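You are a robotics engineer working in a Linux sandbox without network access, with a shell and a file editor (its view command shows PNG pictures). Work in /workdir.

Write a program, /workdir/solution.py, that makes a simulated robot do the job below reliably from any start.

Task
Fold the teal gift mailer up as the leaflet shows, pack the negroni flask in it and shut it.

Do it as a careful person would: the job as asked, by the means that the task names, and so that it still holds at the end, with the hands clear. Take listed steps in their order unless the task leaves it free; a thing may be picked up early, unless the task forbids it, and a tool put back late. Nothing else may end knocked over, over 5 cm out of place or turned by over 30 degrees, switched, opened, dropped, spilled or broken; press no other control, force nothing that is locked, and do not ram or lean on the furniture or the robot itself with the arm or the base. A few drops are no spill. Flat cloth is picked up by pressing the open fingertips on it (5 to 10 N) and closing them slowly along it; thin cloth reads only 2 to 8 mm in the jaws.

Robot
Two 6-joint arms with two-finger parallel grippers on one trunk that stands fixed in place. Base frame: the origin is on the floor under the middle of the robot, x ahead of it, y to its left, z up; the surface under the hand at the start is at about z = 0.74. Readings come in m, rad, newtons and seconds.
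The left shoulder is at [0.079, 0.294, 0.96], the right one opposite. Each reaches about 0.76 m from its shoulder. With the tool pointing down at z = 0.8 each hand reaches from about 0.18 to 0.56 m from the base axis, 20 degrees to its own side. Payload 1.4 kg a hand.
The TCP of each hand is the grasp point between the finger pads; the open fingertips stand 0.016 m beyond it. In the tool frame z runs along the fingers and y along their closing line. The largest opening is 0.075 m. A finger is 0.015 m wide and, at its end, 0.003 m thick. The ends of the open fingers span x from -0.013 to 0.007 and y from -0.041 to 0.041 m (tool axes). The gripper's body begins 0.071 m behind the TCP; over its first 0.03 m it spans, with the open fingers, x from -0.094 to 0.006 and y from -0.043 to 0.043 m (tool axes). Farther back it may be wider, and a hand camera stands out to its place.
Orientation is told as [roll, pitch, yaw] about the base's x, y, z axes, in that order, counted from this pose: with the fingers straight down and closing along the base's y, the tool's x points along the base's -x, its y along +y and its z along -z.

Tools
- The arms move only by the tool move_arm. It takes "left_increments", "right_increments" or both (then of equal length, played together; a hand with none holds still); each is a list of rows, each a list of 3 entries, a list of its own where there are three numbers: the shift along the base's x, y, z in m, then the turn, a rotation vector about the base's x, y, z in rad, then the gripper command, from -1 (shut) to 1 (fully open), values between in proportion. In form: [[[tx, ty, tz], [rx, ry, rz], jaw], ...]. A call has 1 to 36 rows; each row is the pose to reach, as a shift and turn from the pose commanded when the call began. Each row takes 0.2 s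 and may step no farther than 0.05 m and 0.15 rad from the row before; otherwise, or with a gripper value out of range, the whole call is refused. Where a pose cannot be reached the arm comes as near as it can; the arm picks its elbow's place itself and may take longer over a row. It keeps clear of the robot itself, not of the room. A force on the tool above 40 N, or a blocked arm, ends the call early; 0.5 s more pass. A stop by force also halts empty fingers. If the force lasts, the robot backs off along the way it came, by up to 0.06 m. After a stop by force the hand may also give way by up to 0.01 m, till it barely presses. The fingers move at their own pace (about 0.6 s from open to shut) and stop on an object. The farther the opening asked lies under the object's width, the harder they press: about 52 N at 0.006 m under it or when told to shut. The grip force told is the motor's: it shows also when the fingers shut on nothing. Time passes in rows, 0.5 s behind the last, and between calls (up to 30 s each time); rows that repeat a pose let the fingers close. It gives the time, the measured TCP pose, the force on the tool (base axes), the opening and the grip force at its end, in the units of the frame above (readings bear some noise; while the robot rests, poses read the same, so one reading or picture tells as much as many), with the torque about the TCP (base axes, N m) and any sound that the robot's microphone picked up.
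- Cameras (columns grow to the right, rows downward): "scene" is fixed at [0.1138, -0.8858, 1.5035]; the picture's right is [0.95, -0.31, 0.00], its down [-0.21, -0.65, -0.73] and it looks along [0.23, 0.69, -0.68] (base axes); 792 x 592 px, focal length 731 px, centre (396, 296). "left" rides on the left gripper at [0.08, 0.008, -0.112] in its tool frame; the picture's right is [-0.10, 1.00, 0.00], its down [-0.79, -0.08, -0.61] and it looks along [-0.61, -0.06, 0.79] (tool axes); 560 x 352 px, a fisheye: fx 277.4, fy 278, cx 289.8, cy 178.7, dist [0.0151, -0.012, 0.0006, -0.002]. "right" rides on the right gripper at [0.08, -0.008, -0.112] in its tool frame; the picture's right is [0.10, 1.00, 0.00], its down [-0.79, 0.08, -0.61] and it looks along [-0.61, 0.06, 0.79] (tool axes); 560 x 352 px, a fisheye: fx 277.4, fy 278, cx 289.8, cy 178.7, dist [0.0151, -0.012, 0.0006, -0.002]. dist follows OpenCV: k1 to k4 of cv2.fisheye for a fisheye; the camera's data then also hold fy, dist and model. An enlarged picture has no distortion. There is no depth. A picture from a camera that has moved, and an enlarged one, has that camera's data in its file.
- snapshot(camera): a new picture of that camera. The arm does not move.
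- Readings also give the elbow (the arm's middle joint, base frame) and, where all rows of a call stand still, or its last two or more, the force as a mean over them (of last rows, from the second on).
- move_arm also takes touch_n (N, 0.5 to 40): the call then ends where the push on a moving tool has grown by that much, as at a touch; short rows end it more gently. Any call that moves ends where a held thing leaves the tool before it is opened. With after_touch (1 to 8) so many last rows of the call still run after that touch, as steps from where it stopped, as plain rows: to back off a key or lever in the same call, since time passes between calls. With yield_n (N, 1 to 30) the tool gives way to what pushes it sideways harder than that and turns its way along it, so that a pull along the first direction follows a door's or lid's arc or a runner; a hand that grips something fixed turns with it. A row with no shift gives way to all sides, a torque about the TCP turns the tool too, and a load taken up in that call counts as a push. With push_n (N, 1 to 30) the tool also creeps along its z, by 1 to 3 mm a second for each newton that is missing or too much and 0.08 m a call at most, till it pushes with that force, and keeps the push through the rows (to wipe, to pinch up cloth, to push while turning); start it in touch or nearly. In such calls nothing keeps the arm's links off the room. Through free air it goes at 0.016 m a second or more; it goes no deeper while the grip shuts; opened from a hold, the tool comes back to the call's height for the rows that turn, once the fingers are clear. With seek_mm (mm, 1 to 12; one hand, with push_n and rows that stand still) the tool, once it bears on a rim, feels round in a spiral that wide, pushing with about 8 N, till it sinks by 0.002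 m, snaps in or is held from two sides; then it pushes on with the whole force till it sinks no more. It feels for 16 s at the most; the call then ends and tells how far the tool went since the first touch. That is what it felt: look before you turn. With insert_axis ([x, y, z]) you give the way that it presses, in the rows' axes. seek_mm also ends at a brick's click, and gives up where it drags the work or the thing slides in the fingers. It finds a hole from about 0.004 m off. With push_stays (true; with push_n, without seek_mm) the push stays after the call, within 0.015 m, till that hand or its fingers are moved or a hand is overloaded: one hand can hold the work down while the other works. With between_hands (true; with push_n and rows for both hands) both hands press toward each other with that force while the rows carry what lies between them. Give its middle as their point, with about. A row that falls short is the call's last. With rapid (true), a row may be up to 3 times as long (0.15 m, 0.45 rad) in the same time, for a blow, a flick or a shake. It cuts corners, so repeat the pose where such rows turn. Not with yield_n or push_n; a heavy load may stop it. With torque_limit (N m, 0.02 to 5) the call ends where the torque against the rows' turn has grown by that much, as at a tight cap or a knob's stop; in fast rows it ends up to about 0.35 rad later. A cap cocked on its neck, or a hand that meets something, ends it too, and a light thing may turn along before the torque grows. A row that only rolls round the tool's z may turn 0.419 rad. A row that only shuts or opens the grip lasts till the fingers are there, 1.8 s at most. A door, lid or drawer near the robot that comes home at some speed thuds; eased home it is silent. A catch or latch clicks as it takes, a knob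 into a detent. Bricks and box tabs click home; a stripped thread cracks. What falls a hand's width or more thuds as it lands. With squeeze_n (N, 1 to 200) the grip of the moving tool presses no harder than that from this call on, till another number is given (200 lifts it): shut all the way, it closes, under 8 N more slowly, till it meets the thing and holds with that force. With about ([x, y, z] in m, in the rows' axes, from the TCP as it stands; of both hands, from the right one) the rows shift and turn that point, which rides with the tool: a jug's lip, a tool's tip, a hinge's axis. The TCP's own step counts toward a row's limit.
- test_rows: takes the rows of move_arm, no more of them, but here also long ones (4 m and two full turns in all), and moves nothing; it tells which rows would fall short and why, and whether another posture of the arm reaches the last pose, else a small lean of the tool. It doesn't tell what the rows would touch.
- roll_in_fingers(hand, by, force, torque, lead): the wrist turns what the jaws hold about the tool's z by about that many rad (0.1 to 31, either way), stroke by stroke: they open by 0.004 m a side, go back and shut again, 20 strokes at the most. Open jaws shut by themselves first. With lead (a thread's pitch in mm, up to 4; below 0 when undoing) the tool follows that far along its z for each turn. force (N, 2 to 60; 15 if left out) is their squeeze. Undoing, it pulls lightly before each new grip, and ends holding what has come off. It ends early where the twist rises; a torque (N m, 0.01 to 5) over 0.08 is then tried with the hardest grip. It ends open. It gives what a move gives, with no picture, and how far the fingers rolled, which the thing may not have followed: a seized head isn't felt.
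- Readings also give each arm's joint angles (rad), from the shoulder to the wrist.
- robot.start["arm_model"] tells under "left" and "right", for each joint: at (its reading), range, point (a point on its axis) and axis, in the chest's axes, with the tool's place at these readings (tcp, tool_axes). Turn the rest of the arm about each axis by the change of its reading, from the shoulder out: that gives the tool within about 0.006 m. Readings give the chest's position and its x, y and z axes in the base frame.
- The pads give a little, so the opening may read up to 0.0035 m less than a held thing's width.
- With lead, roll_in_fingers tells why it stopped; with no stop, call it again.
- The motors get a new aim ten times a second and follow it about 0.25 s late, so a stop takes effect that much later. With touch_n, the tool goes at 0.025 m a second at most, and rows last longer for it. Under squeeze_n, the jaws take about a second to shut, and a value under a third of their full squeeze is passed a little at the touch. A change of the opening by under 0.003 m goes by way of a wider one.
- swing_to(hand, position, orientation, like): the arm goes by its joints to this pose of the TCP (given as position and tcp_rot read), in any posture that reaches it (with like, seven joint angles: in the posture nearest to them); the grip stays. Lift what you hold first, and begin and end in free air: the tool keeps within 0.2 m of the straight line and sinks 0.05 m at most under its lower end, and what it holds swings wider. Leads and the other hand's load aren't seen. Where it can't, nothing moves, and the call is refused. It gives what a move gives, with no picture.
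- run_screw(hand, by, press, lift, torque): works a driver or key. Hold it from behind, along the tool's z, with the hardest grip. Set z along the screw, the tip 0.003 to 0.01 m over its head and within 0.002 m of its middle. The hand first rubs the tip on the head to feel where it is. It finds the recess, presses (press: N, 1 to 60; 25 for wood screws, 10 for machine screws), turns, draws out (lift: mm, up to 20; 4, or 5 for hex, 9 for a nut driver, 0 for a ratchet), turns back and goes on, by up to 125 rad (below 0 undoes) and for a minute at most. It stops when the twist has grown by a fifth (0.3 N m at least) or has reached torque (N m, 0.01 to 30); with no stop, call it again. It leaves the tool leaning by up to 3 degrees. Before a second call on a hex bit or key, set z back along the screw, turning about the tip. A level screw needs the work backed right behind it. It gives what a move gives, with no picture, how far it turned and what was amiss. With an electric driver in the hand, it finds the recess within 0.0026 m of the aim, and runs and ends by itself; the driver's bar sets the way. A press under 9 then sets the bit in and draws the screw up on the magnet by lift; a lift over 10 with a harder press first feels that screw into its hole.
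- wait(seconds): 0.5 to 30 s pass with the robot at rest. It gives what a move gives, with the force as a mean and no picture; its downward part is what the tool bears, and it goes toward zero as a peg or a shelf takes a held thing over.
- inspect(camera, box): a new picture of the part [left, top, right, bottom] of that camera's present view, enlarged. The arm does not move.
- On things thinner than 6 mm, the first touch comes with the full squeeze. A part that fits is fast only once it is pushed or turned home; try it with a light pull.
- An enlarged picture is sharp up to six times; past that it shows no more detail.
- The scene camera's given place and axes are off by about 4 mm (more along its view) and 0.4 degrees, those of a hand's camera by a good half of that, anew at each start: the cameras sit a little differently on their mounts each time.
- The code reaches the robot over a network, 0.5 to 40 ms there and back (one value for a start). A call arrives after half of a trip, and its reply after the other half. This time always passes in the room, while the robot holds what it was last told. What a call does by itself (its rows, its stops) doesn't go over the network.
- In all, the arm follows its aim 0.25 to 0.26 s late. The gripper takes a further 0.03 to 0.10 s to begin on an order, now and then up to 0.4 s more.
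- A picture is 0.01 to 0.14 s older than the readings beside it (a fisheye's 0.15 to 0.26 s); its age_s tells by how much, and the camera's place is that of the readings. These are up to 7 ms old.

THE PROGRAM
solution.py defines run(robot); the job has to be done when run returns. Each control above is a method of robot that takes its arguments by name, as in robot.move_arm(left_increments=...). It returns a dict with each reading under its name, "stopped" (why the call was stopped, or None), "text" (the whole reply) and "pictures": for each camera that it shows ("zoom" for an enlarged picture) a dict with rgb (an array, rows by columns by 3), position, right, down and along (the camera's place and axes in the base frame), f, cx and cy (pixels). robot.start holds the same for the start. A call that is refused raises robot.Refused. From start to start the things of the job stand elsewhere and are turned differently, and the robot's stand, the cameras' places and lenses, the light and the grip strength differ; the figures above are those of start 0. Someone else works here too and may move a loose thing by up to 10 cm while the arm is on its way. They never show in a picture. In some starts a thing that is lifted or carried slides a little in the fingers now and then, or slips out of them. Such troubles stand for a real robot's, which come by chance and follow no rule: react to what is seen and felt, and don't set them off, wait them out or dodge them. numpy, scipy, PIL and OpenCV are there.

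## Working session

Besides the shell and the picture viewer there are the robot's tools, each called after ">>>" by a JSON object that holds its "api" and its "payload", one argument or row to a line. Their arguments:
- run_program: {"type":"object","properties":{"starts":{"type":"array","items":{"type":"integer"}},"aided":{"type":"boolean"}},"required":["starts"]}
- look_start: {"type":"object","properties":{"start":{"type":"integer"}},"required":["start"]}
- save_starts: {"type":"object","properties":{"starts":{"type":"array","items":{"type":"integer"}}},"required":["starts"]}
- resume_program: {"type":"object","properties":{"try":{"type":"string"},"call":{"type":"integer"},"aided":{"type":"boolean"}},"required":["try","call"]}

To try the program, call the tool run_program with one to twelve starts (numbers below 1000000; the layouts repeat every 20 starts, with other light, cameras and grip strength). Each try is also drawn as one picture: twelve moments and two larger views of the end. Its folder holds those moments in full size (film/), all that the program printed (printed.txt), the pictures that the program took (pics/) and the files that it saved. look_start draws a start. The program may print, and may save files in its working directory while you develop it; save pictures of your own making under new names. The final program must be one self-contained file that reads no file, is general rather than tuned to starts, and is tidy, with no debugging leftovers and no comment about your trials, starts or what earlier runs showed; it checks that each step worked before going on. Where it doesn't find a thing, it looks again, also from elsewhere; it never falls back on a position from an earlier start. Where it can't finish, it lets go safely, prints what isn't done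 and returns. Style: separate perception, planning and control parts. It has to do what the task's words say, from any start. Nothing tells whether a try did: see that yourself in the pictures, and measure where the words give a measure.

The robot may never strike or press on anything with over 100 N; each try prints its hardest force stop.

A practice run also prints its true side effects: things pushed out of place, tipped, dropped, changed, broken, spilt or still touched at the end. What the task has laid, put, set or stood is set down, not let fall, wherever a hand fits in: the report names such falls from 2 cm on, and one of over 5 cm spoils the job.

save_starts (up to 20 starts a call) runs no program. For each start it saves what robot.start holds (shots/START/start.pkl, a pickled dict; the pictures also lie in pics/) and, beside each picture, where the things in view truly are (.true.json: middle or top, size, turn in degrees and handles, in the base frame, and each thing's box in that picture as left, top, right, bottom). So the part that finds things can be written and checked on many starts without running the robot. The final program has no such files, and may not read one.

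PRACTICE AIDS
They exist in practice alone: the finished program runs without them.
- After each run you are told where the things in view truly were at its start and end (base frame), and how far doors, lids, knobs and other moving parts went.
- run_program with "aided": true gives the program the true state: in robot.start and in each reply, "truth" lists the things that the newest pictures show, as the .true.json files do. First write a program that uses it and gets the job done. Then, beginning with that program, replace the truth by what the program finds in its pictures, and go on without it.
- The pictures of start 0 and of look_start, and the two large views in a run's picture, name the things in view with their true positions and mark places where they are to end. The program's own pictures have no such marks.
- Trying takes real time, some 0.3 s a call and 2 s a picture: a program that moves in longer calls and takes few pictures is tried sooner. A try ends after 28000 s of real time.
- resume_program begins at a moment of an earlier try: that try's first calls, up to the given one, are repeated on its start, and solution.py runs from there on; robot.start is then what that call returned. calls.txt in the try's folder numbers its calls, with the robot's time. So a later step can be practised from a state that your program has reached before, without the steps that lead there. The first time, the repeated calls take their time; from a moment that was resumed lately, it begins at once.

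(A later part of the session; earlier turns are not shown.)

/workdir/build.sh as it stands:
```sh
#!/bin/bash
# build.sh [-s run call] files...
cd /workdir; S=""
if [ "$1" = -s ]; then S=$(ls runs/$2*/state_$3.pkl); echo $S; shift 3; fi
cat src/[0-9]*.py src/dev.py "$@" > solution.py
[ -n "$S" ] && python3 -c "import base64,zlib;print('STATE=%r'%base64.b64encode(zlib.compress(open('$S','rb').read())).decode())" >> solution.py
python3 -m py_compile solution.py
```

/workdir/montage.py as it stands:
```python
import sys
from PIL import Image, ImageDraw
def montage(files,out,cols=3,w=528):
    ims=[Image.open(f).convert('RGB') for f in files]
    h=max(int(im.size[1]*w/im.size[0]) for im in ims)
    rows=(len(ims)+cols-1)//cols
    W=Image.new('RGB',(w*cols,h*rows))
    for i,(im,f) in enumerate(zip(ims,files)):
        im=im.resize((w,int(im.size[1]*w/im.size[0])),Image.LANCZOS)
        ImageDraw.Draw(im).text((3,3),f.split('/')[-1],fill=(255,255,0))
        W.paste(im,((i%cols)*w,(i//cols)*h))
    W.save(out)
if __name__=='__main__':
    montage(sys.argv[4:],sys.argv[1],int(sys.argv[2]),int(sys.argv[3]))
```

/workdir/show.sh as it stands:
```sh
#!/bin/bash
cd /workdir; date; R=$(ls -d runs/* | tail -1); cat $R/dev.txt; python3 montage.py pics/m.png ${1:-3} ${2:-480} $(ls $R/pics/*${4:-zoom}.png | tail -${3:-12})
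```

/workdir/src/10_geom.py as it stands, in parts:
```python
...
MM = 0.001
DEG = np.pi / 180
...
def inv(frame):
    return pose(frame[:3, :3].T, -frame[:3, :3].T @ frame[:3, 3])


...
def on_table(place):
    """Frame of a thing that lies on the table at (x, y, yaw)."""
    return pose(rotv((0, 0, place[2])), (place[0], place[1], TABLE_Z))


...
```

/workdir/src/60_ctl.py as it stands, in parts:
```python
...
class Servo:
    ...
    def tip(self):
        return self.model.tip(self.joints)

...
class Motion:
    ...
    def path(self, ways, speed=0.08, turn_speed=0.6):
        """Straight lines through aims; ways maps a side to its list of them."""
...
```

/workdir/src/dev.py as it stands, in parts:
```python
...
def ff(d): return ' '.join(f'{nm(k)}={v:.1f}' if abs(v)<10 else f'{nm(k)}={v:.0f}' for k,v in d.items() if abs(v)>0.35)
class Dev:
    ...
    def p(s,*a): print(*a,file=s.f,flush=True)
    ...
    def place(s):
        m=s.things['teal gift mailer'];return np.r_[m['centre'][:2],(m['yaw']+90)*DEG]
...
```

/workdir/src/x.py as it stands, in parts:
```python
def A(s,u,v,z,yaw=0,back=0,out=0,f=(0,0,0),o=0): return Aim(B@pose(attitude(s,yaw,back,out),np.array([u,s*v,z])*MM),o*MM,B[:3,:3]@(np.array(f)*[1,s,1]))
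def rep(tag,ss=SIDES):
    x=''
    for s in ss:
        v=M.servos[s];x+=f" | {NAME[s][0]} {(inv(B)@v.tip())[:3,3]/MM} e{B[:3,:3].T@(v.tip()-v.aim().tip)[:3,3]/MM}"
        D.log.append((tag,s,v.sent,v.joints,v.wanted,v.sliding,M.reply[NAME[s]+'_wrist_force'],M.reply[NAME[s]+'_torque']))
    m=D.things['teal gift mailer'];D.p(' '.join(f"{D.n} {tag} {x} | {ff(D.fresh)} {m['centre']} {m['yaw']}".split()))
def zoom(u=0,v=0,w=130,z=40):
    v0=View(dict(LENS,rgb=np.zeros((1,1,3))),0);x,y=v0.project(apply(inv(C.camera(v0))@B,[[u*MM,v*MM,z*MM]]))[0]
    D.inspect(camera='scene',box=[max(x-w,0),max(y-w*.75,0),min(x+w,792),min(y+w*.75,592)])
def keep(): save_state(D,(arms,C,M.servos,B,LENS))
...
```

>>> {"api": "resume_program", "payload": {
  "try": "011_start0",
  "call": 61,
  "aided": true
}}

```text
start 0: the program ran to its end; ended at 134 s after 62 calls; force stops 0; side effects: gift is still touched; picture: runs/017_start0/film.png
truly, at the start (base frame, m): teal gift mailer middle [0.29, -0.026, 0.741], turned -94.0 degrees; negroni flask middle [0.45, 0.341, 0.753], turned 97.0 degrees; teal gift mailer inside top [0.294, -0.026, 0.743], turned -94.0 degrees; teal gift mailer left inner wall middle [0.303, 0.156, 0.741], turned to 0.0 degrees (shut 90.0, open 0.0); teal gift mailer left wall top middle [0.301, 0.126, 0.741], turned to 0.0 degrees (shut 90.0, open 0.0); teal gift mailer left outer wall middle [0.299, 0.095, 0.741], turned to -0.0 degrees (shut 90.0, open 0.0); teal gift mailer left back ear middle [0.378, 0.082, 0.741], turned to 0.0 degrees (shut 90.0, open 0.0); teal gift mailer right outer wall middle [0.282, -0.146, 0.741], turned to -0.0 degrees (shut 90.0, open 0.0); teal gift mailer right front ear middle [0.203, -0.133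, 0.741], turned to -0.0 degrees (shut 90.0, open 0.0); teal gift mailer front wall middle [0.209, -0.02, 0.741], turned to 0.0 degrees (shut 90.0, open 0.0); teal gift mailer left front ear middle [0.218, 0.093, 0.741], turned to -0.0 degrees (shut 90.0, open 0.0); teal gift mailer right wall top middle [0.28, -0.177, 0.741], turned to 0.0 degrees (shut 90.0, open 0.0); teal gift mailer left lid wing middle [0.459, 0.065, 0.741], turned to 0.0 degrees (shut 90.0, open 0.0); teal gift mailer right back ear middle [0.363, -0.144, 0.741], turned to 0.0 degrees (shut 90.0, open 0.0); teal gift mailer back wall middle [0.372, -0.031, 0.741], turned to -0.0 degrees (shut 90.0, open 0.0); teal gift mailer right inner wall middle [0.278, -0.207, 0.741], turned to 0.0 degrees (shut 90.0, open 0.0)
truly, at the end (base frame, m): teal gift mailer middle [0.377, -0.003, 0.741], turned -87.0 degrees; negroni flask middle [0.45, 0.341, 0.753], turned 97.0 degrees; teal gift mailer inside top [0.381, -0.002, 0.743], turned -87.0 degrees; teal gift mailer front wall middle [0.296, -0.007, 0.742], turned to 0.0 degrees (shut 90.0, open 0.0); teal gift mailer left outer wall middle [0.372, 0.118, 0.742], turned to 0.0 degrees (shut 90.0, open 0.0); teal gift mailer right front ear middle [0.303, -0.12, 0.742], turned to 0.0 degrees (shut 90.0, open 0.0); teal gift mailer left back ear middle [0.452, 0.115, 0.742], turned to 0.1 degrees (shut 90.0, open 0.0); teal gift mailer left wall top middle [0.37, 0.149, 0.742], turned to -0.0 degrees (shut 90.0, open 0.0); teal gift mailer back wall middle [0.459, 0.001, 0.741], turned to 0.0 degrees (shut 90.0, open 0.0); teal gift mailer left front ear middle [0.292, 0.107, 0.742], turned to 0.0 degrees (shut 90.0, open 0.0); teal gift mailer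 left inner wall middle [0.369, 0.179, 0.742], turned to -0.0 degrees (shut 90.0, open 0.0); teal gift mailer right outer wall middle [0.383, -0.124, 0.742], turned to 0.1 degrees (shut 90.0, open 0.0); teal gift mailer right wall top middle [0.385, -0.154, 0.742], turned to -0.0 degrees (shut 90.0, open 0.0); teal gift mailer left lid wing middle [0.535, 0.107, 0.742], turned to 0.0 degrees (shut 90.0, open 0.0); teal gift mailer lid middle [0.539, 0.005, 0.742], turned to -0.0 degrees (shut 90.0, open 0.0); teal gift mailer right inner wall middle [0.386, -0.185, 0.742], turned to -0.0 degrees (shut 90.0, open 0.0)
truly, parts that move: teal gift mailer left inner wall turns from 90 (shut) to 0 (open) degrees: 0 at the start, 0 to 0 on the way, -0 at the end; teal gift mailer left wall top turns from 90 (shut) to 0 (open) degrees: 0 at the start, 0 to 0 on the way, -0 at the end; teal gift mailer left outer wall turns from 90 (shut) to 0 (open) degrees: -0 at the start, -0 to -0 on the way, 0 at the end; teal gift mailer left back ear turns from 90 (shut) to 0 (open) degrees: 0 at the start, 0 to 0.1 on the way, 0.1 at the end; teal gift mailer right outer wall turns from 90 (shut) to 0 (open) degrees: -0 at the start, -0 to 0.2 on the way, 0.1 at the end; teal gift mailer right front ear turns from 90 (shut) to 0 (open) degrees: -0 at the start, -0 to -0 on the way, 0 at the end; teal gift mailer front wall turns from 90 (shut) to 0 (open) degrees: 0 at the start, 0 to 9.3 on the way, 0 at the end; teal gift mailer left front ear turns from 90 (shut) to 0 (open) degrees: -0 at the start, -0 to -0 on the way, 0 at the end
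```

```bash
cd /workdir && ./show.sh 2 560 6 2>/dev/null
```

```text
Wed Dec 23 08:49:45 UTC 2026
--- 90 -8 3 0 10
(-108.5,3.8:0.9)(-108.8,1.6:0.0) up (-108.3,5.2:2.3)(-108.3,5.2:2.5)(-108.3,5.2:2.6) more (-108.1,6.5:4.0)(-98.2,11.2:0.7)
--- 90 0 0 0 10
(-105.4,5.1:2.5)(-106.3,1.3:0.0) up (-105.3,5.3:2.8)(-105.3,5.3:3.7)(-105.3,5.3:3.7) more (-105.0,7.1:4.5)(-104.7,8.6:5.9)(-104.7,9.1:6.7)(-95.8,12.9:0.1)
--- 90 10 0 0 10
(-103.3,3.7:1.0)(-104.4,1.1:0.0) up (-103.7,5.6:3.4)(-103.7,5.6:4.0)(-103.7,5.6:4.1) more (-103.6,7.4:5.0)(-103.6,7.3:5.0)(-102.7,9.5:5.3)(-94.6,10.8:0.5)
--- 90 -13 0 30 10
(-86.2,4.7:0.8)(-86.9,2.6:0.2) up (-86.5,6.5:2.9)(-86.5,6.5:3.3)(-86.5,6.5:3.3) more (-86.6,8.0:3.4)(-78.9,12.2:1.2)
--- 90 -6 0 50 10
(-74.6,5.7:3.2)(-75.2,2.1:1.0) up (-75.0,5.7:3.1)(-75.0,5.7:3.7)(-75.0,5.7:3.9) more (-74.4,7.9:5.4)(-74.5,9.5:7.1)(-74.5,10.6:8.1)(-74.4,12.1:9.0)(-65.5,18.3:0.0)
--- 90 -8 20 0 10
(-89.8,10.4:0.0)(-92.4,4.3:0.0) up (-90.1,12.6:0.0)(-90.1,12.6:0.0)(-90.1,12.6:0.0) more (-90.6,13.2:0.0)
```

```bash
cd /workdir && cat > src/e5.py <<'EOF'
def experiment():
        def F(): return M.reply['right_wrist_force']
        D.snapshot(camera='scene')
        def P(v,z,out=40,o=30,f=0):  # pad corner of the lower finger
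            return A(-1,0,v-o/2*np.cos(out*DEG),z+o/2*np.sin(out*DEG),0,0,out,f=(0,-f,0),o=o)
        M.path({-1:[P(225,30),P(215,5),P(215,1)]},0.06);rep(f'down {F()}',[-1])
        M.path({-1:[P(208,1.5,f=4),P(205,2,f=4),P(203,2.5,f=4)]},0.02);rep(f'in {F()}',[-1]);zoom(0,-200,40,0)
        M.path({-1:[P(200,6,f=2),P(195,15)]},0.03);rep(f'up {F()}',[-1]);zoom(0,-200,40,0);D.snapshot(camera='scene');keep()
        def arc(t,r): return P(93.2+r*np.cos(t*DEG),1.3+r*np.sin(t*DEG),o=0)
        last=15
        for top in (15,30,45,60):
            M.path({-1:[arc(t,100) for t in np.linspace(last,top,4)]},0.06);rep(f'to {top} {F()}',[-1])
        zoom(0,-120,90,40)
        for top in (50,40,30,20,10):
            M.path({-1:[arc(top,100)]},0.06);rep(f'back {top} {F()}',[-1])
        zoom(0,-120,90,40);keep()
EOF
./build.sh -s 016 92 src/x.py src/e5.py; timeout 100 python3 dry.py | tail -5
```

```text
runs/016_start0/state_92.pkl
dry done
```

>>> {"api": "resume_program", "payload": {
  "try": "016_start0",
  "call": 92,
  "aided": true
}}

```text
start 0: the program ran to its end; ended at 133 s after 18 calls; force stops 0; side effects: gift is still touched; gift right inner is still touched; picture: runs/018_start0/film.png
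truly, at the start (base frame, m): teal gift mailer middle [0.29, -0.026, 0.741], turned -94.0 degrees; negroni flask middle [0.45, 0.341, 0.753], turned 97.0 degrees; teal gift mailer inside top [0.294, -0.026, 0.743], turned -94.0 degrees; teal gift mailer left inner wall middle [0.303, 0.156, 0.741], turned to 0.0 degrees (shut 90.0, open 0.0); teal gift mailer left wall top middle [0.301, 0.126, 0.741], turned to 0.0 degrees (shut 90.0, open 0.0); teal gift mailer left outer wall middle [0.299, 0.095, 0.741], turned to -0.0 degrees (shut 90.0, open 0.0); teal gift mailer left back ear middle [0.378, 0.082, 0.741], turned to 0.0 degrees (shut 90.0, open 0.0); teal gift mailer right outer wall middle [0.282, -0.146, 0.741], turned to -0.0 degrees (shut 90.0, open 0.0); teal gift mailer right front ear middle [0.203, -0.133, 0.741], turned to -0.0 degrees (shut 90.0, open 0.0); teal gift mailer front wall middle [0.209, -0.02, 0.741], turned to 0.0 degrees (shut 90.0, open 0.0); teal gift mailer left front ear middle [0.218, 0.093, 0.741], turned to -0.0 degrees (shut 90.0, open 0.0); teal gift mailer right wall top middle [0.28, -0.177, 0.741], turned to 0.0 degrees (shut 90.0, open 0.0); teal gift mailer left lid wing middle [0.459, 0.065, 0.741], turned to 0.0 degrees (shut 90.0, open 0.0); teal gift mailer right back ear middle [0.363, -0.144, 0.741], turned to 0.0 degrees (shut 90.0, open 0.0); teal gift mailer back wall middle [0.372, -0.031, 0.741], turned to -0.0 degrees (shut 90.0, open 0.0); teal gift mailer right inner wall middle [0.278, -0.207, 0.741], turned to 0.0 degrees (shut 90.0, open 0.0)
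truly, at the end (base frame, m): teal gift mailer middle [0.372, -0.004, 0.741], turned -90.0 degrees; negroni flask middle [0.45, 0.341, 0.753], turned 97.0 degrees; teal gift mailer inside top [0.376, -0.004, 0.743], turned -90.0 degrees; teal gift mailer right inner wall middle [0.371, -0.178, 0.761], turned to 38.4 degrees (shut 90.0, open 0.0); teal gift mailer right wall top middle [0.371, -0.156, 0.742], turned to 7.1 degrees (shut 90.0, open 0.0); teal gift mailer left outer wall middle [0.372, 0.117, 0.742], turned to 0.1 degrees (shut 90.0, open 0.0); teal gift mailer right outer wall middle [0.371, -0.125, 0.741], turned to -0.1 degrees (shut 90.0, open 0.0); teal gift mailer left back ear middle [0.452, 0.11, 0.742], turned to 0.1 degrees (shut 90.0, open 0.0); teal gift mailer left wall top middle [0.372, 0.148, 0.742], turned to -0.0 degrees (shut 90.0, open 0.0); teal gift mailer back wall middle [0.453, -0.004, 0.742], turned to 0.0 degrees (shut 90.0, open 0.0); teal gift mailer left front ear middle [0.292, 0.11, 0.742], turned to 0.0 degrees (shut 90.0, open 0.0); teal gift mailer front wall middle [0.291, -0.003, 0.742], turned to 0.0 degrees (shut 90.0, open 0.0); teal gift mailer right front ear middle [0.291, -0.117, 0.742], turned to 0.0 degrees (shut 90.0, open 0.0); teal gift mailer right back ear middle [0.452, -0.117, 0.742], turned to 0.1 degrees (shut 90.0, open 0.0); teal gift mailer left inner wall middle [0.372, 0.178, 0.742], turned to -0.0 degrees (shut 90.0, open 0.0); teal gift mailer left lid wing middle [0.534, 0.098, 0.742], turned to 0.0 degrees (shut 90.0, open 0.0)
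truly, parts that move: teal gift mailer left inner wall turns from 90 (shut) to 0 (open) degrees: 0 at the start, 0 to 0 on the way, -0 at the end; teal gift mailer left wall top turns from 90 (shut) to 0 (open) degrees: 0 at the start, 0 to 0 on the way, -0 at the end; teal gift mailer left outer wall turns from 90 (shut) to 0 (open) degrees: -0 at the start, -0 to 0.1 on the way, 0.1 at the end; teal gift mailer left back ear turns from 90 (shut) to 0 (open) degrees: 0 at the start, 0 to 0.1 on the way, 0.1 at the end; teal gift mailer right outer wall turns from 90 (shut) to 0 (open) degrees: -0 at the start, -0.1 to 58 on the way, -0.1 at the end; teal gift mailer right front ear turns from 90 (shut) to 0 (open) degrees: -0 at the start, -0 to -0 on the way, 0 at the end; teal gift mailer front wall turns from 90 (shut) to 0 (open) degrees: 0 at the start, 0 to 0.9 on the way, 0 at the end; teal gift mailer left front ear turns from 90 (shut) to 0 (open) degrees: -0 at the start, -0 to -0 on the way, 0 at the end
```

```bash
cd /workdir && ./show.sh 2 560 6 2>/dev/null
```

```text
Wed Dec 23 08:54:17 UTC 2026
94 down [-0.9, -3.1, 5.8] | r [ -1.1 -203. 10.5] e[-1.1 0.5 -0.2] | Rinner=1.3 Rtop=1.2 [0.372, -0.002, 0.741] -90.0
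95 in [2.8, -3.4, -2.6] | r [ -0.5 -190.5 12.9] e[-0.5 1. 0.8] | Rinner=1.9 Rtop=2.2 Router=3.9 [0.372, -0.002, 0.741] -90.0
97 up [2.4, -2.7, -3.1] | r [ 0.1 -185.4 24.2] e[ 0.1 -1.9 -0.5] | Rinner=4.5 Rtop=5.1 Router=8.3 [0.372, -0.002, 0.741] -90.0
== checkpoint 99
100 to 15 [1.2, 2.2, -1.5] | r [ 1.1 -184.8 32.1] e[1.1 5. 4.9] | Rinner=32 Rtop=13 Router=2.2 [0.372, -0.002, 0.741] -90.0
101 to 30 [0.5, 1.0, -3.9] | r [ 1.3 -179.4 51. ] e[ 1.3 0.4 -0.3] | Rinner=21 Rtop=8.4 Router=19 [0.372, -0.003, 0.741] -90.0
102 to 45 [2.1, -0.2, -4.8] | r [ -0.2 -167.5 68.8] e[-0.2 -3.6 -3.2] | Rinner=11 Rtop=2.8 Router=37 [0.372, -0.003, 0.742] -90.0
103 to 60 [-1.5, -4.8, -0.4] | r [ 0.2 -150.3 84. ] e[ 0.2 -7.1 -3.9] | Rinner=-3.1 Rtop=-2.8 Router=58 [0.372, -0.003, 0.741] -90.0
105 back 50 [0.3, -1.2, 2.0] | r [ -0.8 -161.3 74.9] e[-0.8 -3.8 -3. ] | Rinner=3.6 Rtop=0.4 Router=47 [0.372, -0.003, 0.741] -90.0
106 back 40 [-0.7, -0.4, 2.4] | r [ 1.2 -171.5 64.4] e[ 1.2 -1.7 -1.2] | Rinner=12 Rtop=4.3 Router=34 [0.372, -0.004, 0.741] -90.0
107 back 30 [-0.1, -1.1, 2.5] | r [ 1.3 -179.4 51. ] e[ 1.3 0.4 -0.3] | Rinner=20 Rtop=8.5 Router=20 [0.372, -0.004, 0.741] -90.0
108 back 20 [0.6, 0.2, 3.6] | r [ 0.9 -184.5 36.5] e[0.9 2.6 1. ] | Rinner=29 Rtop=12 Router=6.8 [0.372, -0.004, 0.741] -90.0
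109 back 10 [-0.8, -4.3, 10.5] | r [ -0. -185.7 25.5] e[-0. 6. 6.8] | Rinner=38 Rtop=7.1 [0.372, -0.004, 0.741] -90.0
== checkpoint 110
```

View /workdir/pics/m.png

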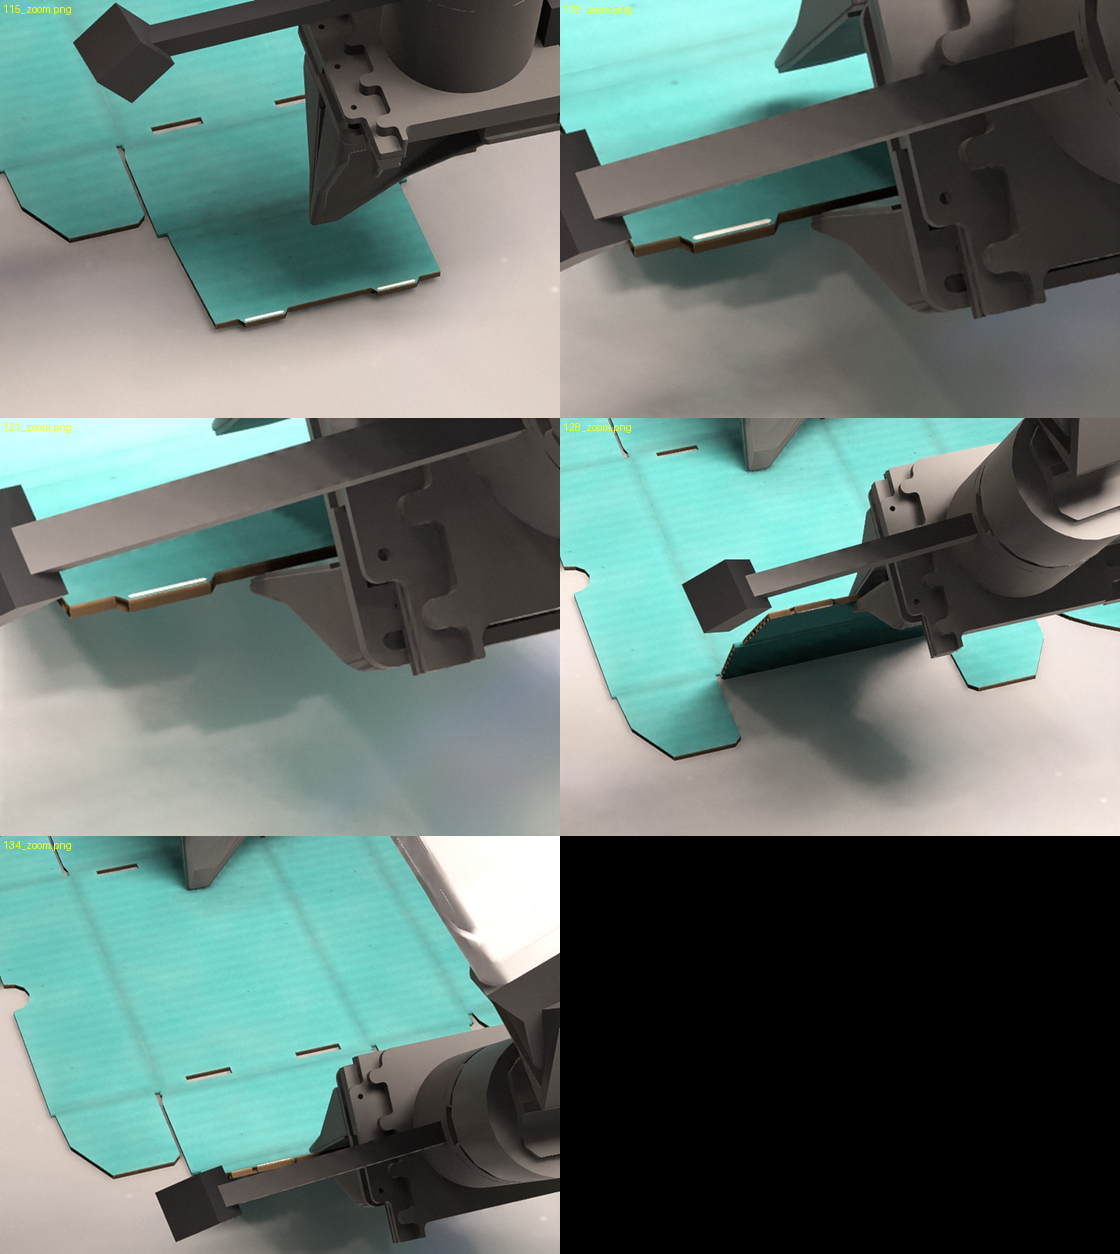

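```bash
cd /workdir && cat > src/e5.py <<'EOF'
def experiment():
        def F(): return M.reply['right_wrist_force']
        D.snapshot(camera='scene')
        def arc(t,r,o=0,out=40,off=0): return A(-1,0,93.2+r*np.cos(t*DEG)+off*np.sin(t*DEG),1.3+r*np.sin(t*DEG)-off*np.cos(t*DEG),0,0,out,o=o)
        def say(t): D.p(t,ff(D.fresh),F())
        M.path({-1:[arc(t,104) for t in (30,40,50)]},0.08);say('50')
        M.path({-1:[arc(50,104,20),arc(50,135,20)]},0.08);say('released')
        for i in range(3): D.wait(seconds=3);say('wait')
        M.path({-1:[arc(30,135,out=50),arc(4,135,out=55),arc(4,105,out=55)]},0.08);say('under');keep()
        M.path({-1:[arc(25,100,out=55),arc(45,80,out=55),arc(55,48,out=55,off=4)]},0.06);say('at outer')
        last=55
        for top,hold in ((70,0),(90,0),(90,0),(90,8),(110,0),(125,0),(140,0)):
            M.path({-1:[arc(t,48,out=55,off=4) for t in np.linspace(last,top,5)]},0.06);say(f'to {top}')
            if hold: D.wait(seconds=hold);say('held')
            last=max(top-70,25)
            M.path({-1:[arc(t,48,out=55,off=4) for t in np.linspace(top,last,5)]},0.08);say(f'   back {last}')
        for i in range(3): D.wait(seconds=5);say('wait')
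        zoom(0,-120,90,40);keep()
EOF
./build.sh -s 018 110 src/x.py src/e5.py; timeout 100 python3 dry.py | tail -5
```

```text
runs/018_start0/state_110.pkl
dry done
```

>>> {"api": "resume_program", "payload": {
  "try": "018_start0",
  "call": 110,
  "aided": true
}}

```text
start 0: the program ran to its end; ended at 200 s after 27 calls; force stops 0; side effects: gift is still touched; gift right side is still touched; picture: runs/019_start0/film.png
truly, at the start (base frame, m): teal gift mailer middle [0.29, -0.026, 0.741], turned -94.0 degrees; negroni flask middle [0.45, 0.341, 0.753], turned 97.0 degrees; teal gift mailer inside top [0.294, -0.026, 0.743], turned -94.0 degrees; teal gift mailer left inner wall middle [0.303, 0.156, 0.741], turned to 0.0 degrees (shut 90.0, open 0.0); teal gift mailer left wall top middle [0.301, 0.126, 0.741], turned to 0.0 degrees (shut 90.0, open 0.0); teal gift mailer left outer wall middle [0.299, 0.095, 0.741], turned to -0.0 degrees (shut 90.0, open 0.0); teal gift mailer left back ear middle [0.378, 0.082, 0.741], turned to 0.0 degrees (shut 90.0, open 0.0); teal gift mailer right outer wall middle [0.282, -0.146, 0.741], turned to -0.0 degrees (shut 90.0, open 0.0); teal gift mailer right front ear middle [0.203, -0.133, 0.741], turned to -0.0 degrees (shut 90.0, open 0.0); teal gift mailer front wall middle [0.209, -0.02, 0.741], turned to 0.0 degrees (shut 90.0, open 0.0); teal gift mailer left front ear middle [0.218, 0.093, 0.741], turned to -0.0 degrees (shut 90.0, open 0.0); teal gift mailer right wall top middle [0.28, -0.177, 0.741], turned to 0.0 degrees (shut 90.0, open 0.0); teal gift mailer left lid wing middle [0.459, 0.065, 0.741], turned to 0.0 degrees (shut 90.0, open 0.0); teal gift mailer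 right back ear middle [0.363, -0.144, 0.741], turned to 0.0 degrees (shut 90.0, open 0.0); teal gift mailer back wall middle [0.372, -0.031, 0.741], turned to -0.0 degrees (shut 90.0, open 0.0); teal gift mailer right inner wall middle [0.278, -0.207, 0.741], turned to 0.0 degrees (shut 90.0, open 0.0)
truly, at the end (base frame, m): teal gift mailer middle [0.372, -0.004, 0.741], turned -90.0 degrees; negroni flask middle [0.45, 0.341, 0.753], turned 97.0 degrees; teal gift mailer inside top [0.376, -0.004, 0.743], turned -90.0 degrees; teal gift mailer right wall top middle [0.372, -0.116, 0.797], turned to 2.6 degrees (shut 90.0, open 0.0); teal gift mailer right outer wall middle [0.372, -0.106, 0.768], turned to 71.1 degrees (shut 90.0, open 0.0); teal gift mailer right inner wall middle [0.372, -0.118, 0.827], turned to 15.6 degrees (shut 90.0, open 0.0); teal gift mailer left outer wall middle [0.372, 0.117, 0.742], turned to 0.2 degrees (shut 90.0, open 0.0); teal gift mailer left back ear middle [0.452, 0.11, 0.742], turned to 0.2 degrees (shut 90.0, open 0.0); teal gift mailer left wall top middle [0.372, 0.148, 0.742], turned to -0.0 degrees (shut 90.0, open 0.0); teal gift mailer right front ear middle [0.292, -0.118, 0.742], turned to 0.0 degrees (shut 90.0, open 0.0); teal gift mailer back wall middle [0.454, -0.004, 0.741], turned to 0.0 degrees (shut 90.0, open 0.0); teal gift mailer right back ear middle [0.453, -0.118, 0.742], turned to 0.1 degrees (shut 90.0, open 0.0); teal gift mailer left front ear middle [0.292, 0.109, 0.742], turned to 0.2 degrees (shut 90.0, open 0.0); teal gift mailer front wall middle [0.291, -0.004, 0.742], turned to 0.0 degrees (shut 90.0, open 0.0); teal gift mailer left inner wall middle [0.372, 0.178, 0.742], turned to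 -0.0 degrees (shut 90.0, open 0.0); teal gift mailer left lid wing middle [0.534, 0.098, 0.742], turned to 0.2 degrees (shut 90.0, open 0.0)
truly, parts that move: teal gift mailer left inner wall turns from 90 (shut) to 0 (open) degrees: 0 at the start, 0 to 0 on the way, -0 at the end; teal gift mailer left wall top turns from 90 (shut) to 0 (open) degrees: 0 at the start, 0 to 0 on the way, -0 at the end; teal gift mailer left outer wall turns from 90 (shut) to 0 (open) degrees: -0 at the start, -0 to 0.3 on the way, 0.2 at the end; teal gift mailer left back ear turns from 90 (shut) to 0 (open) degrees: 0 at the start, 0 to 0.2 on the way, 0.2 at the end; teal gift mailer right outer wall turns from 90 (shut) to 0 (open) degrees: -0 at the start, -0.1 to 137.5 on the way, 71.1 at the end; teal gift mailer right front ear turns from 90 (shut) to 0 (open) degrees: -0 at the start, -0 to -0 on the way, 0 at the end; teal gift mailer front wall turns from 90 (shut) to 0 (open) degrees: 0 at the start, 0 to 0 on the way, 0 at the end; teal gift mailer left front ear turns from 90 (shut) to 0 (open) degrees: -0 at the start, -0 to 0.2 on the way, 0.2 at the end
```

```bash
cd /workdir && ./show.sh 2 560 6 2>/dev/null
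```

```text
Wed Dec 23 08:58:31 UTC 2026
50 Rinner=5.3 Rtop=-0.8 Router=46 [-0.3, -0.2, -5.6]
released Rinner=16 Rtop=2.6 Router=17 [0.6, 0.4, -2.2]
wait Rinner=16 Rtop=2.6 Router=17 [0.6, 0.4, -2.2]
wait Rinner=16 Rtop=2.6 Router=17 [0.6, 0.4, -2.2]
wait Rinner=16 Rtop=2.6 Router=17 [0.6, 0.4, -2.2]
under Rinner=16 Rtop=2.6 Router=17 [3.0, -2.2, -2.7]
== checkpoint 117
at outer Rtop=1.7 Rinner=16 Router=61 [-1.7, -6.0, 8.3]
to 70 Rtop=1.7 Router=66 Rinner=16 [1.7, -2.8, -2.7]
   back 25 Rtop=1.8 Router=35 Rinner=16 [-1.5, 0.0, 1.7]
to 90 Rtop=2.7 Router=87 Rinner=16 [2.0, -2.1, -3.4]
   back 25 Rtop=2.7 Router=41 Rinner=16 [-0.2, 0.2, 1.5]
to 90 Rtop=2.7 Router=88 Rinner=16 [1.6, -3.0, -2.3]
   back 25 Rtop=2.7 Router=43 Rinner=16 [-2.6, 0.6, 2.0]
to 90 Rtop=2.7 Router=89 Rinner=16 [2.3, -1.7, -3.1]
held Rtop=2.6 Router=89 Rinner=16 [2.3, -1.7, -3.1]
   back 25 Rtop=2.6 Router=50 Rinner=16 [-1.7, 1.4, 2.4]
to 110 Rtop=2.6 Router=108 Rinner=16 [0.5, -2.2, 0.6]
   back 40 Rtop=2.6 Router=54 Rinner=16 [-2.2, 1.3, 1.7]
to 125 Rtop=2.6 Router=124 Rinner=16 [-1.3, -2.8, 2.1]
   back 55 Rtop=2.6 Router=61 Rinner=16 [-3.0, 1.4, 2.2]
to 140 Rtop=2.6 Router=138 Rinner=16 [-0.7, -2.0, 2.1]
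   back 70 Rtop=2.6 Router=71 Rinner=16 [-3.2, 1.0, 0.7]
wait Rtop=2.6 Router=71 Rinner=16 [-3.2, 1.0, 0.7]
wait Rtop=2.6 Router=71 Rinner=16 [-3.2, 1.0, 0.7]
wait Rtop=2.6 Router=71 Rinner=16 [-3.2, 1.0, 0.7]
== checkpoint 137
```

```bash
cd /workdir && cat > src/e5.py <<'EOF'
def experiment():
        def F(): return M.reply['right_wrist_force']
        D.snapshot(camera='scene')
        def arc(t,r=48,o=0,out=40,off=4): return A(-1,0,93.2+r*np.cos(t*DEG)+off*np.sin(t*DEG),1.3+r*np.sin(t*DEG)-off*np.cos(t*DEG),0,0,out,o=o)
        def say(t): D.p(D.t,t,ff(D.fresh),F())
        M.path({-1:[arc(58)]});say('free')
        last=58
        for top,hold,back in ((140,3,60),(140,6,60),(140,12,60),(140,24,60),(140,30,60),(160,0,70),(178,0,70),(178,6,70)):
            M.path({-1:[arc(t) for t in np.linspace(last,top,6)]},0.1);say(f'to {top}')
            if hold: D.wait(seconds=hold)
            last=back
            M.path({-1:[arc(t) for t in np.linspace(top,last,6)]},0.1);say(f'   held {hold} back')
        D.wait(seconds=20);say('wait')
        zoom(0,-120,90,40);keep()
EOF
./build.sh -s 019 137 src/x.py src/e5.py; timeout 100 python3 dry.py | tail -5
```

```text
runs/019_start0/state_137.pkl
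dry done
```

>>> {"api": "resume_program", "payload": {
  "try": "019_start0",
  "call": 137,
  "aided": true
}}

```text
start 0: the program ran to its end; ended at 301 s after 20 calls; force stops 1, the hardest at 45 N; side effects: gift is still touched; gift right side is still touched; picture: runs/020_start0/film.png
truly, at the start (base frame, m): teal gift mailer middle [0.29, -0.026, 0.741], turned -94.0 degrees; negroni flask middle [0.45, 0.341, 0.753], turned 97.0 degrees; teal gift mailer inside top [0.294, -0.026, 0.743], turned -94.0 degrees; teal gift mailer left inner wall middle [0.303, 0.156, 0.741], turned to 0.0 degrees (shut 90.0, open 0.0); teal gift mailer left wall top middle [0.301, 0.126, 0.741], turned to 0.0 degrees (shut 90.0, open 0.0); teal gift mailer left outer wall middle [0.299, 0.095, 0.741], turned to -0.0 degrees (shut 90.0, open 0.0); teal gift mailer left back ear middle [0.378, 0.082, 0.741], turned to 0.0 degrees (shut 90.0, open 0.0); teal gift mailer right outer wall middle [0.282, -0.146, 0.741], turned to -0.0 degrees (shut 90.0, open 0.0); teal gift mailer right front ear middle [0.203, -0.133, 0.741], turned to -0.0 degrees (shut 90.0, open 0.0); teal gift mailer front wall middle [0.209, -0.02, 0.741], turned to 0.0 degrees (shut 90.0, open 0.0); teal gift mailer left front ear middle [0.218, 0.093, 0.741], turned to -0.0 degrees (shut 90.0, open 0.0); teal gift mailer right wall top middle [0.28, -0.177, 0.741], turned to 0.0 degrees (shut 90.0, open 0.0); teal gift mailer left lid wing middle [0.459, 0.065, 0.741], turned to 0.0 degrees (shut 90.0, open 0.0); teal gift mailer right back ear middle [0.363, -0.144, 0.741], turned to 0.0 degrees (shut 90.0, open 0.0); teal gift mailer back wall middle [0.372, -0.031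, 0.741], turned to -0.0 degrees (shut 90.0, open 0.0); teal gift mailer right inner wall middle [0.278, -0.207, 0.741], turned to 0.0 degrees (shut 90.0, open 0.0)
truly, at the end (base frame, m): teal gift mailer middle [0.371, 0.006, 0.741], turned -91.0 degrees; negroni flask middle [0.45, 0.341, 0.753], turned 97.0 degrees; teal gift mailer inside top [0.375, 0.006, 0.743], turned -91.0 degrees; teal gift mailer right wall top middle [0.371, -0.042, 0.778], turned to 2.5 degrees (shut 90.0, open 0.0); teal gift mailer right outer wall middle [0.371, -0.066, 0.759], turned to 141.2 degrees (shut 90.0, open 0.0); teal gift mailer right inner wall middle [0.371, -0.014, 0.79], turned to 15.4 degrees (shut 90.0, open 0.0); teal gift mailer left outer wall middle [0.373, 0.127, 0.742], turned to 0.7 degrees (shut 90.0, open 0.0); teal gift mailer left back ear middle [0.453, 0.118, 0.742], turned to 0.4 degrees (shut 90.0, open 0.0); teal gift mailer left wall top middle [0.373, 0.157, 0.742], turned to 0.0 degrees (shut 90.0, open 0.0); teal gift mailer back wall middle [0.453, 0.005, 0.741], turned to -0.0 degrees (shut 90.0, open 0.0); teal gift mailer right front ear middle [0.29, -0.107, 0.742], turned to 0.5 degrees (shut 90.0, open 0.0); teal gift mailer right back ear middle [0.45, -0.109, 0.742], turned to 0.4 degrees (shut 90.0, open 0.0); teal gift mailer left front ear middle [0.292, 0.12, 0.742], turned to 0.2 degrees (shut 90.0, open 0.0); teal gift mailer front wall middle [0.29, 0.006, 0.741], turned to 0.0 degrees (shut 90.0, open 0.0); teal gift mailer left inner wall middle [0.373, 0.188, 0.743], turned to -0.0 degrees (shut 90.0, open 0.0); teal gift mailer left lid wing middle [0.535, 0.106, 0.742], turned to 0.1 degrees (shut 90.0, open 0.0)
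truly, parts that move: teal gift mailer left inner wall turns from 90 (shut) to 0 (open) degrees: 0 at the start, 0 to 0 on the way, -0 at the end; teal gift mailer left wall top turns from 90 (shut) to 0 (open) degrees: 0 at the start, 0 to 0 on the way, 0 at the end; teal gift mailer left outer wall turns from 90 (shut) to 0 (open) degrees: -0 at the start, -0 to 0.7 on the way, 0.7 at the end; teal gift mailer left back ear turns from 90 (shut) to 0 (open) degrees: 0 at the start, 0 to 0.4 on the way, 0.4 at the end; teal gift mailer right outer wall turns from 90 (shut) to 0 (open) degrees: -0 at the start, -0.1 to 142.7 on the way, 141.2 at the end; teal gift mailer right front ear turns from 90 (shut) to 0 (open) degrees: -0 at the start, -0 to 0.5 on the way, 0.5 at the end; teal gift mailer front wall turns from 90 (shut) to 0 (open) degrees: 0 at the start, 0 to 0 on the way, 0 at the end; teal gift mailer left front ear turns from 90 (shut) to 0 (open) degrees: -0 at the start, -0 to 0.2 on the way, 0.2 at the end
Traceback (most recent call last):
  File "solution.py", line 740, in run
    experiment()
    ~~~~~~~~~~^^
  File "solution.py", line 751, in experiment
    M.path({-1:[arc(t) for t in np.linspace(last,top,6)]},0.1);say(f'to {top}')
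    ~~~~~~^^^^^^^^^^^^^^^^^^^^^^^^^^^^^^^^^^^^^^^^^^^^^^^^^^^^
  File "solution.py", line 628, in path
    self.play(rows)
    ~~~~~~~~~^^^^^^
  File "solution.py", line 604, in play
    raise Failed("an arm was stopped on its way")
<run_path>.Failed: an arm was stopped on its way
```

```bash
cd /workdir && ./show.sh 2 560 6 2>/dev/null
```

```text
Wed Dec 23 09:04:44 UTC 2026
200.7 free Rtop=2.6 Rinner=16 Router=68 [0.0, -1.3, -2.7]
202.4 to 140 Rtop=2.6 Router=138 Rinner=16 [-3.0, -2.9, 1.8]
207.7    held 3 back Rtop=2.6 Router=79 Rinner=16 [-0.6, 0.5, 1.7]
209.4 to 140 Rtop=2.6 Router=137 Rinner=16 [-3.5, -1.4, 3.1]
217.7    held 6 back Rtop=2.6 Router=82 Rinner=16 [-0.5, 0.5, 1.7]
219.6 to 140 Rtop=2.6 Router=137 Rinner=16 [-1.0, -1.8, 2.8]
233.8    held 12 back Rtop=2.5 Router=82 Rinner=16 [-0.9, 0.6, 1.7]
235.7 to 140 Rtop=2.5 Router=138 Rinner=16 [-2.8, -3.0, 2.0]
262.0    held 24 back Rtop=2.5 Router=83 Rinner=16 [0.3, 0.5, 1.6]
263.7 to 140 Rtop=2.5 Router=138 Rinner=16 [-3.8, -4.5, 2.7]
295.9    held 30 back Rtop=2.5 Router=83 Rinner=16 [-1.2, -1.0, 1.0]
297.7 to 160 Rtop=2.5 Router=143 Rinner=16 [-1.2, -22.7, 24.5]
299.4    held 0 back Rtop=2.5 Router=84 Rinner=16 [-0.1, 0.9, 2.1]
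  !! 157 move_arm ['stopped in row 6 (right hand): the force on the tool passed its limit at 45 N (the readings are from after the stop); the commanded pose is now the measured one']
```

```bash
cd /workdir && cat > src/e5.py <<'EOF'
def experiment():
        global B
        D.snapshot(camera='scene');B0=B;T0=on_table(D.place())
        for name,edge,way,att,o,f in (('front',(-109.6,50),(1,0),(90,-19,0),24,5),('front',(-109.6,50),(1,0),(90,-12,0),40,5),
               (('back ear',-1),(78,141),(0,-1),(0,0,25),24,4),(('back ear',-1),(78,141),(0,-1),(0,0,40),24,4),(('wing',-1),(175,129),(0,-1),(0,0,30),24,4),(('inner',-1),(0,209.8),(0,-1),(0,0,25),24,4)):
            tilt=max(abs(att[1]),abs(att[2]))*DEG
            def P(d,z,f=0): 
                d=d+o/2*np.cos(tilt)
                return A(-1,edge[0]+way[0]*d,edge[1]+way[1]*d,z+(o/2+3)*np.sin(tilt),*att,f=(way[0]*f,way[1]*f,0),o=o)
            def now():
                p=(inv(B)@M.servos[-1].tip())[:3,3]/MM*[1,-1,1];return (p[:2]-edge)@way-o/2*np.cos(tilt),p[2]-(o/2+3)*np.sin(tilt)
            def st(t): D.p(D.n,t,'%.1f %.1f'%now(),ff(D.fresh))
            D.p('---',name,att,o,f)
            try:
                M.path({-1:[P(-5,40)]},0.15,1);M.path({-1:[P(-4,8),P(-4,-2)]},0.06);z0=now()[1];st('touch')
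                for i,h in enumerate((4,7,14)):
                    if i: M.path({-1:[P(-7,z0+h0),P(-5,z0+2),P(-4,z0-1)]},0.04);st('out')
                    M.path({-1:[P(0,z0-1,f),P(0,z0-.3,f),P(0,z0+.3,f),P(0,z0+.6,f)]+([P(0,z0-2,f)] if i==0 else [])},0.04);st('in')
                    M.path({-1:[P(h*h/100,z0+h,f)]},0.04);st('up');h0=h
                zoom(edge[0],-edge[1],40,0);D.snapshot(camera='scene')
                M.path({-1:[P(-12,z0+h),P(-25,z0+35),P(12,z0+35),P(12,z0+1),P(12,z0+1)]},0.08);D.wait(seconds=2)
                M.path({-1:[P(12,40)]},0.1);st('flat')
            except Failed as e: D.p(e)
EOF
./build.sh -s 011 61 src/x.py src/e5.py; timeout 100 python3 dry.py | tail -5
```

```text
runs/011_start0/state_61.pkl
137 line [759] [((('finger', -1, 0), 'table'), -3)]
138 line [760] [((('finger', -1, 0), 'table'), -3)]
140 line [759] [((('finger', -1, 0), 'table'), -3)]
141 line [760] [((('finger', -1, 0), 'table'), -3)]
dry done
```

>>> {"api": "resume_program", "payload": {
  "try": "011_start0",
  "call": 61,
  "aided": true
}}

```text
start 0: the program ran to its end; ended at 171 s after 91 calls; force stops 0; side effects: gift is still touched; picture: runs/021_start0/film.png
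truly, at the start (base frame, m): teal gift mailer middle [0.29, -0.026, 0.741], turned -94.0 degrees; negroni flask middle [0.45, 0.341, 0.753], turned 97.0 degrees; teal gift mailer inside top [0.294, -0.026, 0.743], turned -94.0 degrees; teal gift mailer left inner wall middle [0.303, 0.156, 0.741], turned to 0.0 degrees (shut 90.0, open 0.0); teal gift mailer left wall top middle [0.301, 0.126, 0.741], turned to 0.0 degrees (shut 90.0, open 0.0); teal gift mailer left outer wall middle [0.299, 0.095, 0.741], turned to -0.0 degrees (shut 90.0, open 0.0); teal gift mailer left back ear middle [0.378, 0.082, 0.741], turned to 0.0 degrees (shut 90.0, open 0.0); teal gift mailer right outer wall middle [0.282, -0.146, 0.741], turned to -0.0 degrees (shut 90.0, open 0.0); teal gift mailer right front ear middle [0.203, -0.133, 0.741], turned to -0.0 degrees (shut 90.0, open 0.0); teal gift mailer front wall middle [0.209, -0.02, 0.741], turned to 0.0 degrees (shut 90.0, open 0.0); teal gift mailer left front ear middle [0.218, 0.093, 0.741], turned to -0.0 degrees (shut 90.0, open 0.0); teal gift mailer right wall top middle [0.28, -0.177, 0.741], turned to 0.0 degrees (shut 90.0, open 0.0); teal gift mailer left lid wing middle [0.459, 0.065, 0.741], turned to 0.0 degrees (shut 90.0, open 0.0); teal gift mailer right back ear middle [0.363, -0.144, 0.741], turned to 0.0 degrees (shut 90.0, open 0.0); teal gift mailer back wall middle [0.372, -0.031, 0.741], turned to -0.0 degrees (shut 90.0, open 0.0); teal gift mailer right inner wall middle [0.278, -0.207, 0.741], turned to 0.0 degrees (shut 90.0, open 0.0)
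truly, at the end (base frame, m): teal gift mailer middle [0.373, -0.003, 0.741], turned -89.0 degrees; negroni flask middle [0.45, 0.341, 0.753], turned 97.0 degrees; teal gift mailer inside top [0.377, -0.003, 0.743], turned -89.0 degrees; teal gift mailer right inner wall middle [0.376, -0.185, 0.742], turned to 0.1 degrees (shut 90.0, open 0.0); teal gift mailer left outer wall middle [0.372, 0.118, 0.742], turned to 0.1 degrees (shut 90.0, open 0.0); teal gift mailer right wall top middle [0.376, -0.155, 0.742], turned to -0.1 degrees (shut 90.0, open 0.0); teal gift mailer left back ear middle [0.452, 0.112, 0.742], turned to 0.1 degrees (shut 90.0, open 0.0); teal gift mailer left wall top middle [0.371, 0.149, 0.742], turned to -0.0 degrees (shut 90.0, open 0.0); teal gift mailer right outer wall middle [0.375, -0.124, 0.742], turned to 0.0 degrees (shut 90.0, open 0.0); teal gift mailer back wall middle [0.455, -0.002, 0.741], turned to 0.0 degrees (shut 90.0, open 0.0); teal gift mailer left front ear middle [0.292, 0.109, 0.742], turned to 0.1 degrees (shut 90.0, open 0.0); teal gift mailer front wall middle [0.292, -0.004, 0.742], turned to 0.0 degrees (shut 90.0, open 0.0); teal gift mailer left inner wall middle [0.371, 0.179, 0.742], turned to -0.0 degrees (shut 90.0, open 0.0); teal gift mailer right front ear middle [0.295, -0.118, 0.742], turned to 0.0 degrees (shut 90.0, open 0.0); teal gift mailer right back ear middle [0.455, -0.115, 0.742], turned to 0.0 degrees (shut 90.0, open 0.0); teal gift mailer left lid wing middle [0.534, 0.101, 0.742], turned to 0.0 degrees (shut 90.0, open 0.0)
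truly, parts that move: teal gift mailer left inner wall turns from 90 (shut) to 0 (open) degrees: 0 at the start, 0 to 0 on the way, -0 at the end; teal gift mailer left wall top turns from 90 (shut) to 0 (open) degrees: 0 at the start, 0 to 0 on the way, -0 at the end; teal gift mailer left outer wall turns from 90 (shut) to 0 (open) degrees: -0 at the start, -0 to 0.2 on the way, 0.1 at the end; teal gift mailer left back ear turns from 90 (shut) to 0 (open) degrees: 0 at the start, 0 to 0.2 on the way, 0.1 at the end; teal gift mailer right outer wall turns from 90 (shut) to 0 (open) degrees: -0 at the start, -0 to 4.6 on the way, 0 at the end; teal gift mailer right front ear turns from 90 (shut) to 0 (open) degrees: -0 at the start, -0 to -0 on the way, 0 at the end; teal gift mailer front wall turns from 90 (shut) to 0 (open) degrees: 0 at the start, 0 to 5.9 on the way, 0 at the end; teal gift mailer left front ear turns from 90 (shut) to 0 (open) degrees: -0 at the start, -0 to 0.1 on the way, 0.1 at the end
```

```bash
cd /workdir && ./show.sh 3 420 6 2>/dev/null
```

```text
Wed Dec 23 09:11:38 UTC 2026
--- front (90, -19, 0) 24 5
64 touch -4.8 1.2 front=0.4
65 in 3.2 1.8 
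66 up 4.5 7.2 
67 out -4.7 1.4 
68 in 5.8 5.7 
69 up 6.5 10.7 
70 out -5.3 0.9 
71 in 3.2 3.8 
72 up 8.9 18.1 
77 flat 13.6 40.1 
--- front (90, -12, 0) 40 5
79 touch -6.6 0.3 
80 in 3.8 1.9 
81 up 4.3 7.2 front=1.3
82 out -3.8 0.9 front=1.3
83 in 3.7 2.5 front=1.2
84 up 4.0 7.7 front=5.9
85 out -4.1 1.2 
86 in 3.9 3.2 front=0.7
87 up 11.0 15.7 front=1.3
92 flat 14.0 40.4 
--- ('back ear', -1) (0, 0, 25) 24 4
94 touch -3.4 -0.3 
95 in 3.0 -0.0 
96 up 4.1 4.2 
97 out -3.1 -0.5 
98 in 3.0 1.5 
99 up 4.9 7.5 Rbear=1.2
100 out -3.1 -0.2 Rbear=1.2
101 in 3.0 3.7 Rbear=4.2
102 up 7.1 15.3 Rbear=1.0
107 flat 12.7 39.1 
--- ('back ear', -1) (0, 0, 40) 24 4
109 touch -2.6 -0.6 
110 in 3.9 1.7 
111 up 3.9 4.0 
112 out -2.4 -0.6 
113 in 2.5 1.5 
114 up 3.9 7.6 
115 out -3.1 -0.5 
116 in 2.7 1.0 
117 up 6.0 14.4 
122 flat 11.9 38.8 
--- ('wing', -1) (0, 0, 30) 24 4
124 touch -3.8 0.8 
125 in 5.7 2.3 
126 up 4.7 5.5 
127 out -1.8 1.4 
128 in 5.4 5.6 
129 up 4.8 7.6 
130 out -2.6 1.1 
131 in 5.8 2.9 
132 up 8.2 16.4 
137 flat 12.6 39.8 
--- ('inner', -1) (0, 0, 25) 24 4
139 touch -2.9 -1.2 
140 in 0.3 -1.1 
141 up 0.3 2.2 Router=0.5
142 out -1.9 -0.9 Router=0.5
143 in 0.5 0.2 Router=0.4
144 up 0.5 5.1 Rinner=0.4 Rtop=0.7 Router=2.2
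145 out -2.0 -1.0 Rinner=0.6 Rtop=0.9 Router=0.6
146 in 0.6 -0.0 Rinner=0.6 Rtop=0.9 Router=0.5
147 up 2.3 14.1 Rinner=3.2 Rtop=3.6 Router=4.6
152 flat 12.8 40.4 
```

```bash
cd /workdir && cat > src/e5.py <<'EOF'
def experiment():
        global B
        D.snapshot(camera='scene');B0=B;T0=on_table(D.place());name=('back ear',-1)
        for att,o,lead,f in (((0,0,3),30,-15,3),((0,0,3),30,-15,10),((0,0,3),0,3,3),((0,0,3),0,3,10),((-85,0,2),0,6,3),((-85,0,2),0,6,10),((-45,0,3),0,6.4,5),((-85,0,2),20,6,6)):
            lift=(o/2)*np.sin(att[2]*DEG) if att[0]==0 else 0
            def P(t,f=0,z=0,r=51): return A(-1,76,90+r*np.cos(t*DEG)+lead,z0+z+lift+r*np.sin(t*DEG),*att,f=(0,-f*np.cos(t*DEG),-f*np.sin(t*DEG)),o=o)
            def now():
                p=(inv(B)@M.servos[-1].tip())[:3,3]/MM;return 141+p[1]+lead,p[2]-lift-z0
            def st(): return '(%.1f,%.1f:%.1f)'%(*now(),51*np.sin(D.folds[name]*DEG)+22*np.sin(D.folds['back']*DEG))
            D.p('---',att,o,f);z0=0
            try:
                M.path({-1:[P(0,0,25,55)]},0.15,1);M.path({-1:[P(0,0,6,54),P(0,0,-2,54)]},0.06);x=st();z0=now()[1]
                M.path({-1:[P(0,f,z) for z in (-1,-.3,.3,.6)]},0.04);x+=st()
                M.path({-1:[P(0,f,-2)]},0.04);x+=st()+' up '
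                for t in (4,7,10,14,18,24,30):
                    M.path({-1:[P(t,f)]},0.04);x+=st()
                    if t>4 and D.folds[name]<2: break
                D.p(D.n,x)
                if t==30: zoom(76,-141,40,20);D.snapshot(camera='scene')
                M.path({-1:[P(t,r=62),P(45,r=65),P(55,r=60),P(0,0,1,42),P(0,0,1,42)]},0.08);D.wait(seconds=2)
                M.path({-1:[P(0,0,25,42)]},0.1);D.p(ff(D.fresh))
            except Failed as e: D.p(e)
EOF
./build.sh -s 011 61 src/x.py src/e5.py; timeout 100 python3 dry.py | tail -5
```

```text
runs/011_start0/state_61.pkl
119 line [755] [((('finger', -1, 0), 'table'), -3), ((('finger', 1, 0), 'table'), -3)]
120 line [756] [((('finger', -1, 0), 'table'), -4), ((('finger', 1, 0), 'table'), -4)]
128 line [755] [((('finger', -1, 0), 'table'), -3), ((('finger', 1, 0), 'table'), -3)]
129 line [756] [((('finger', -1, 0), 'table'), -4), ((('finger', 1, 0), 'table'), -4)]
dry done
```

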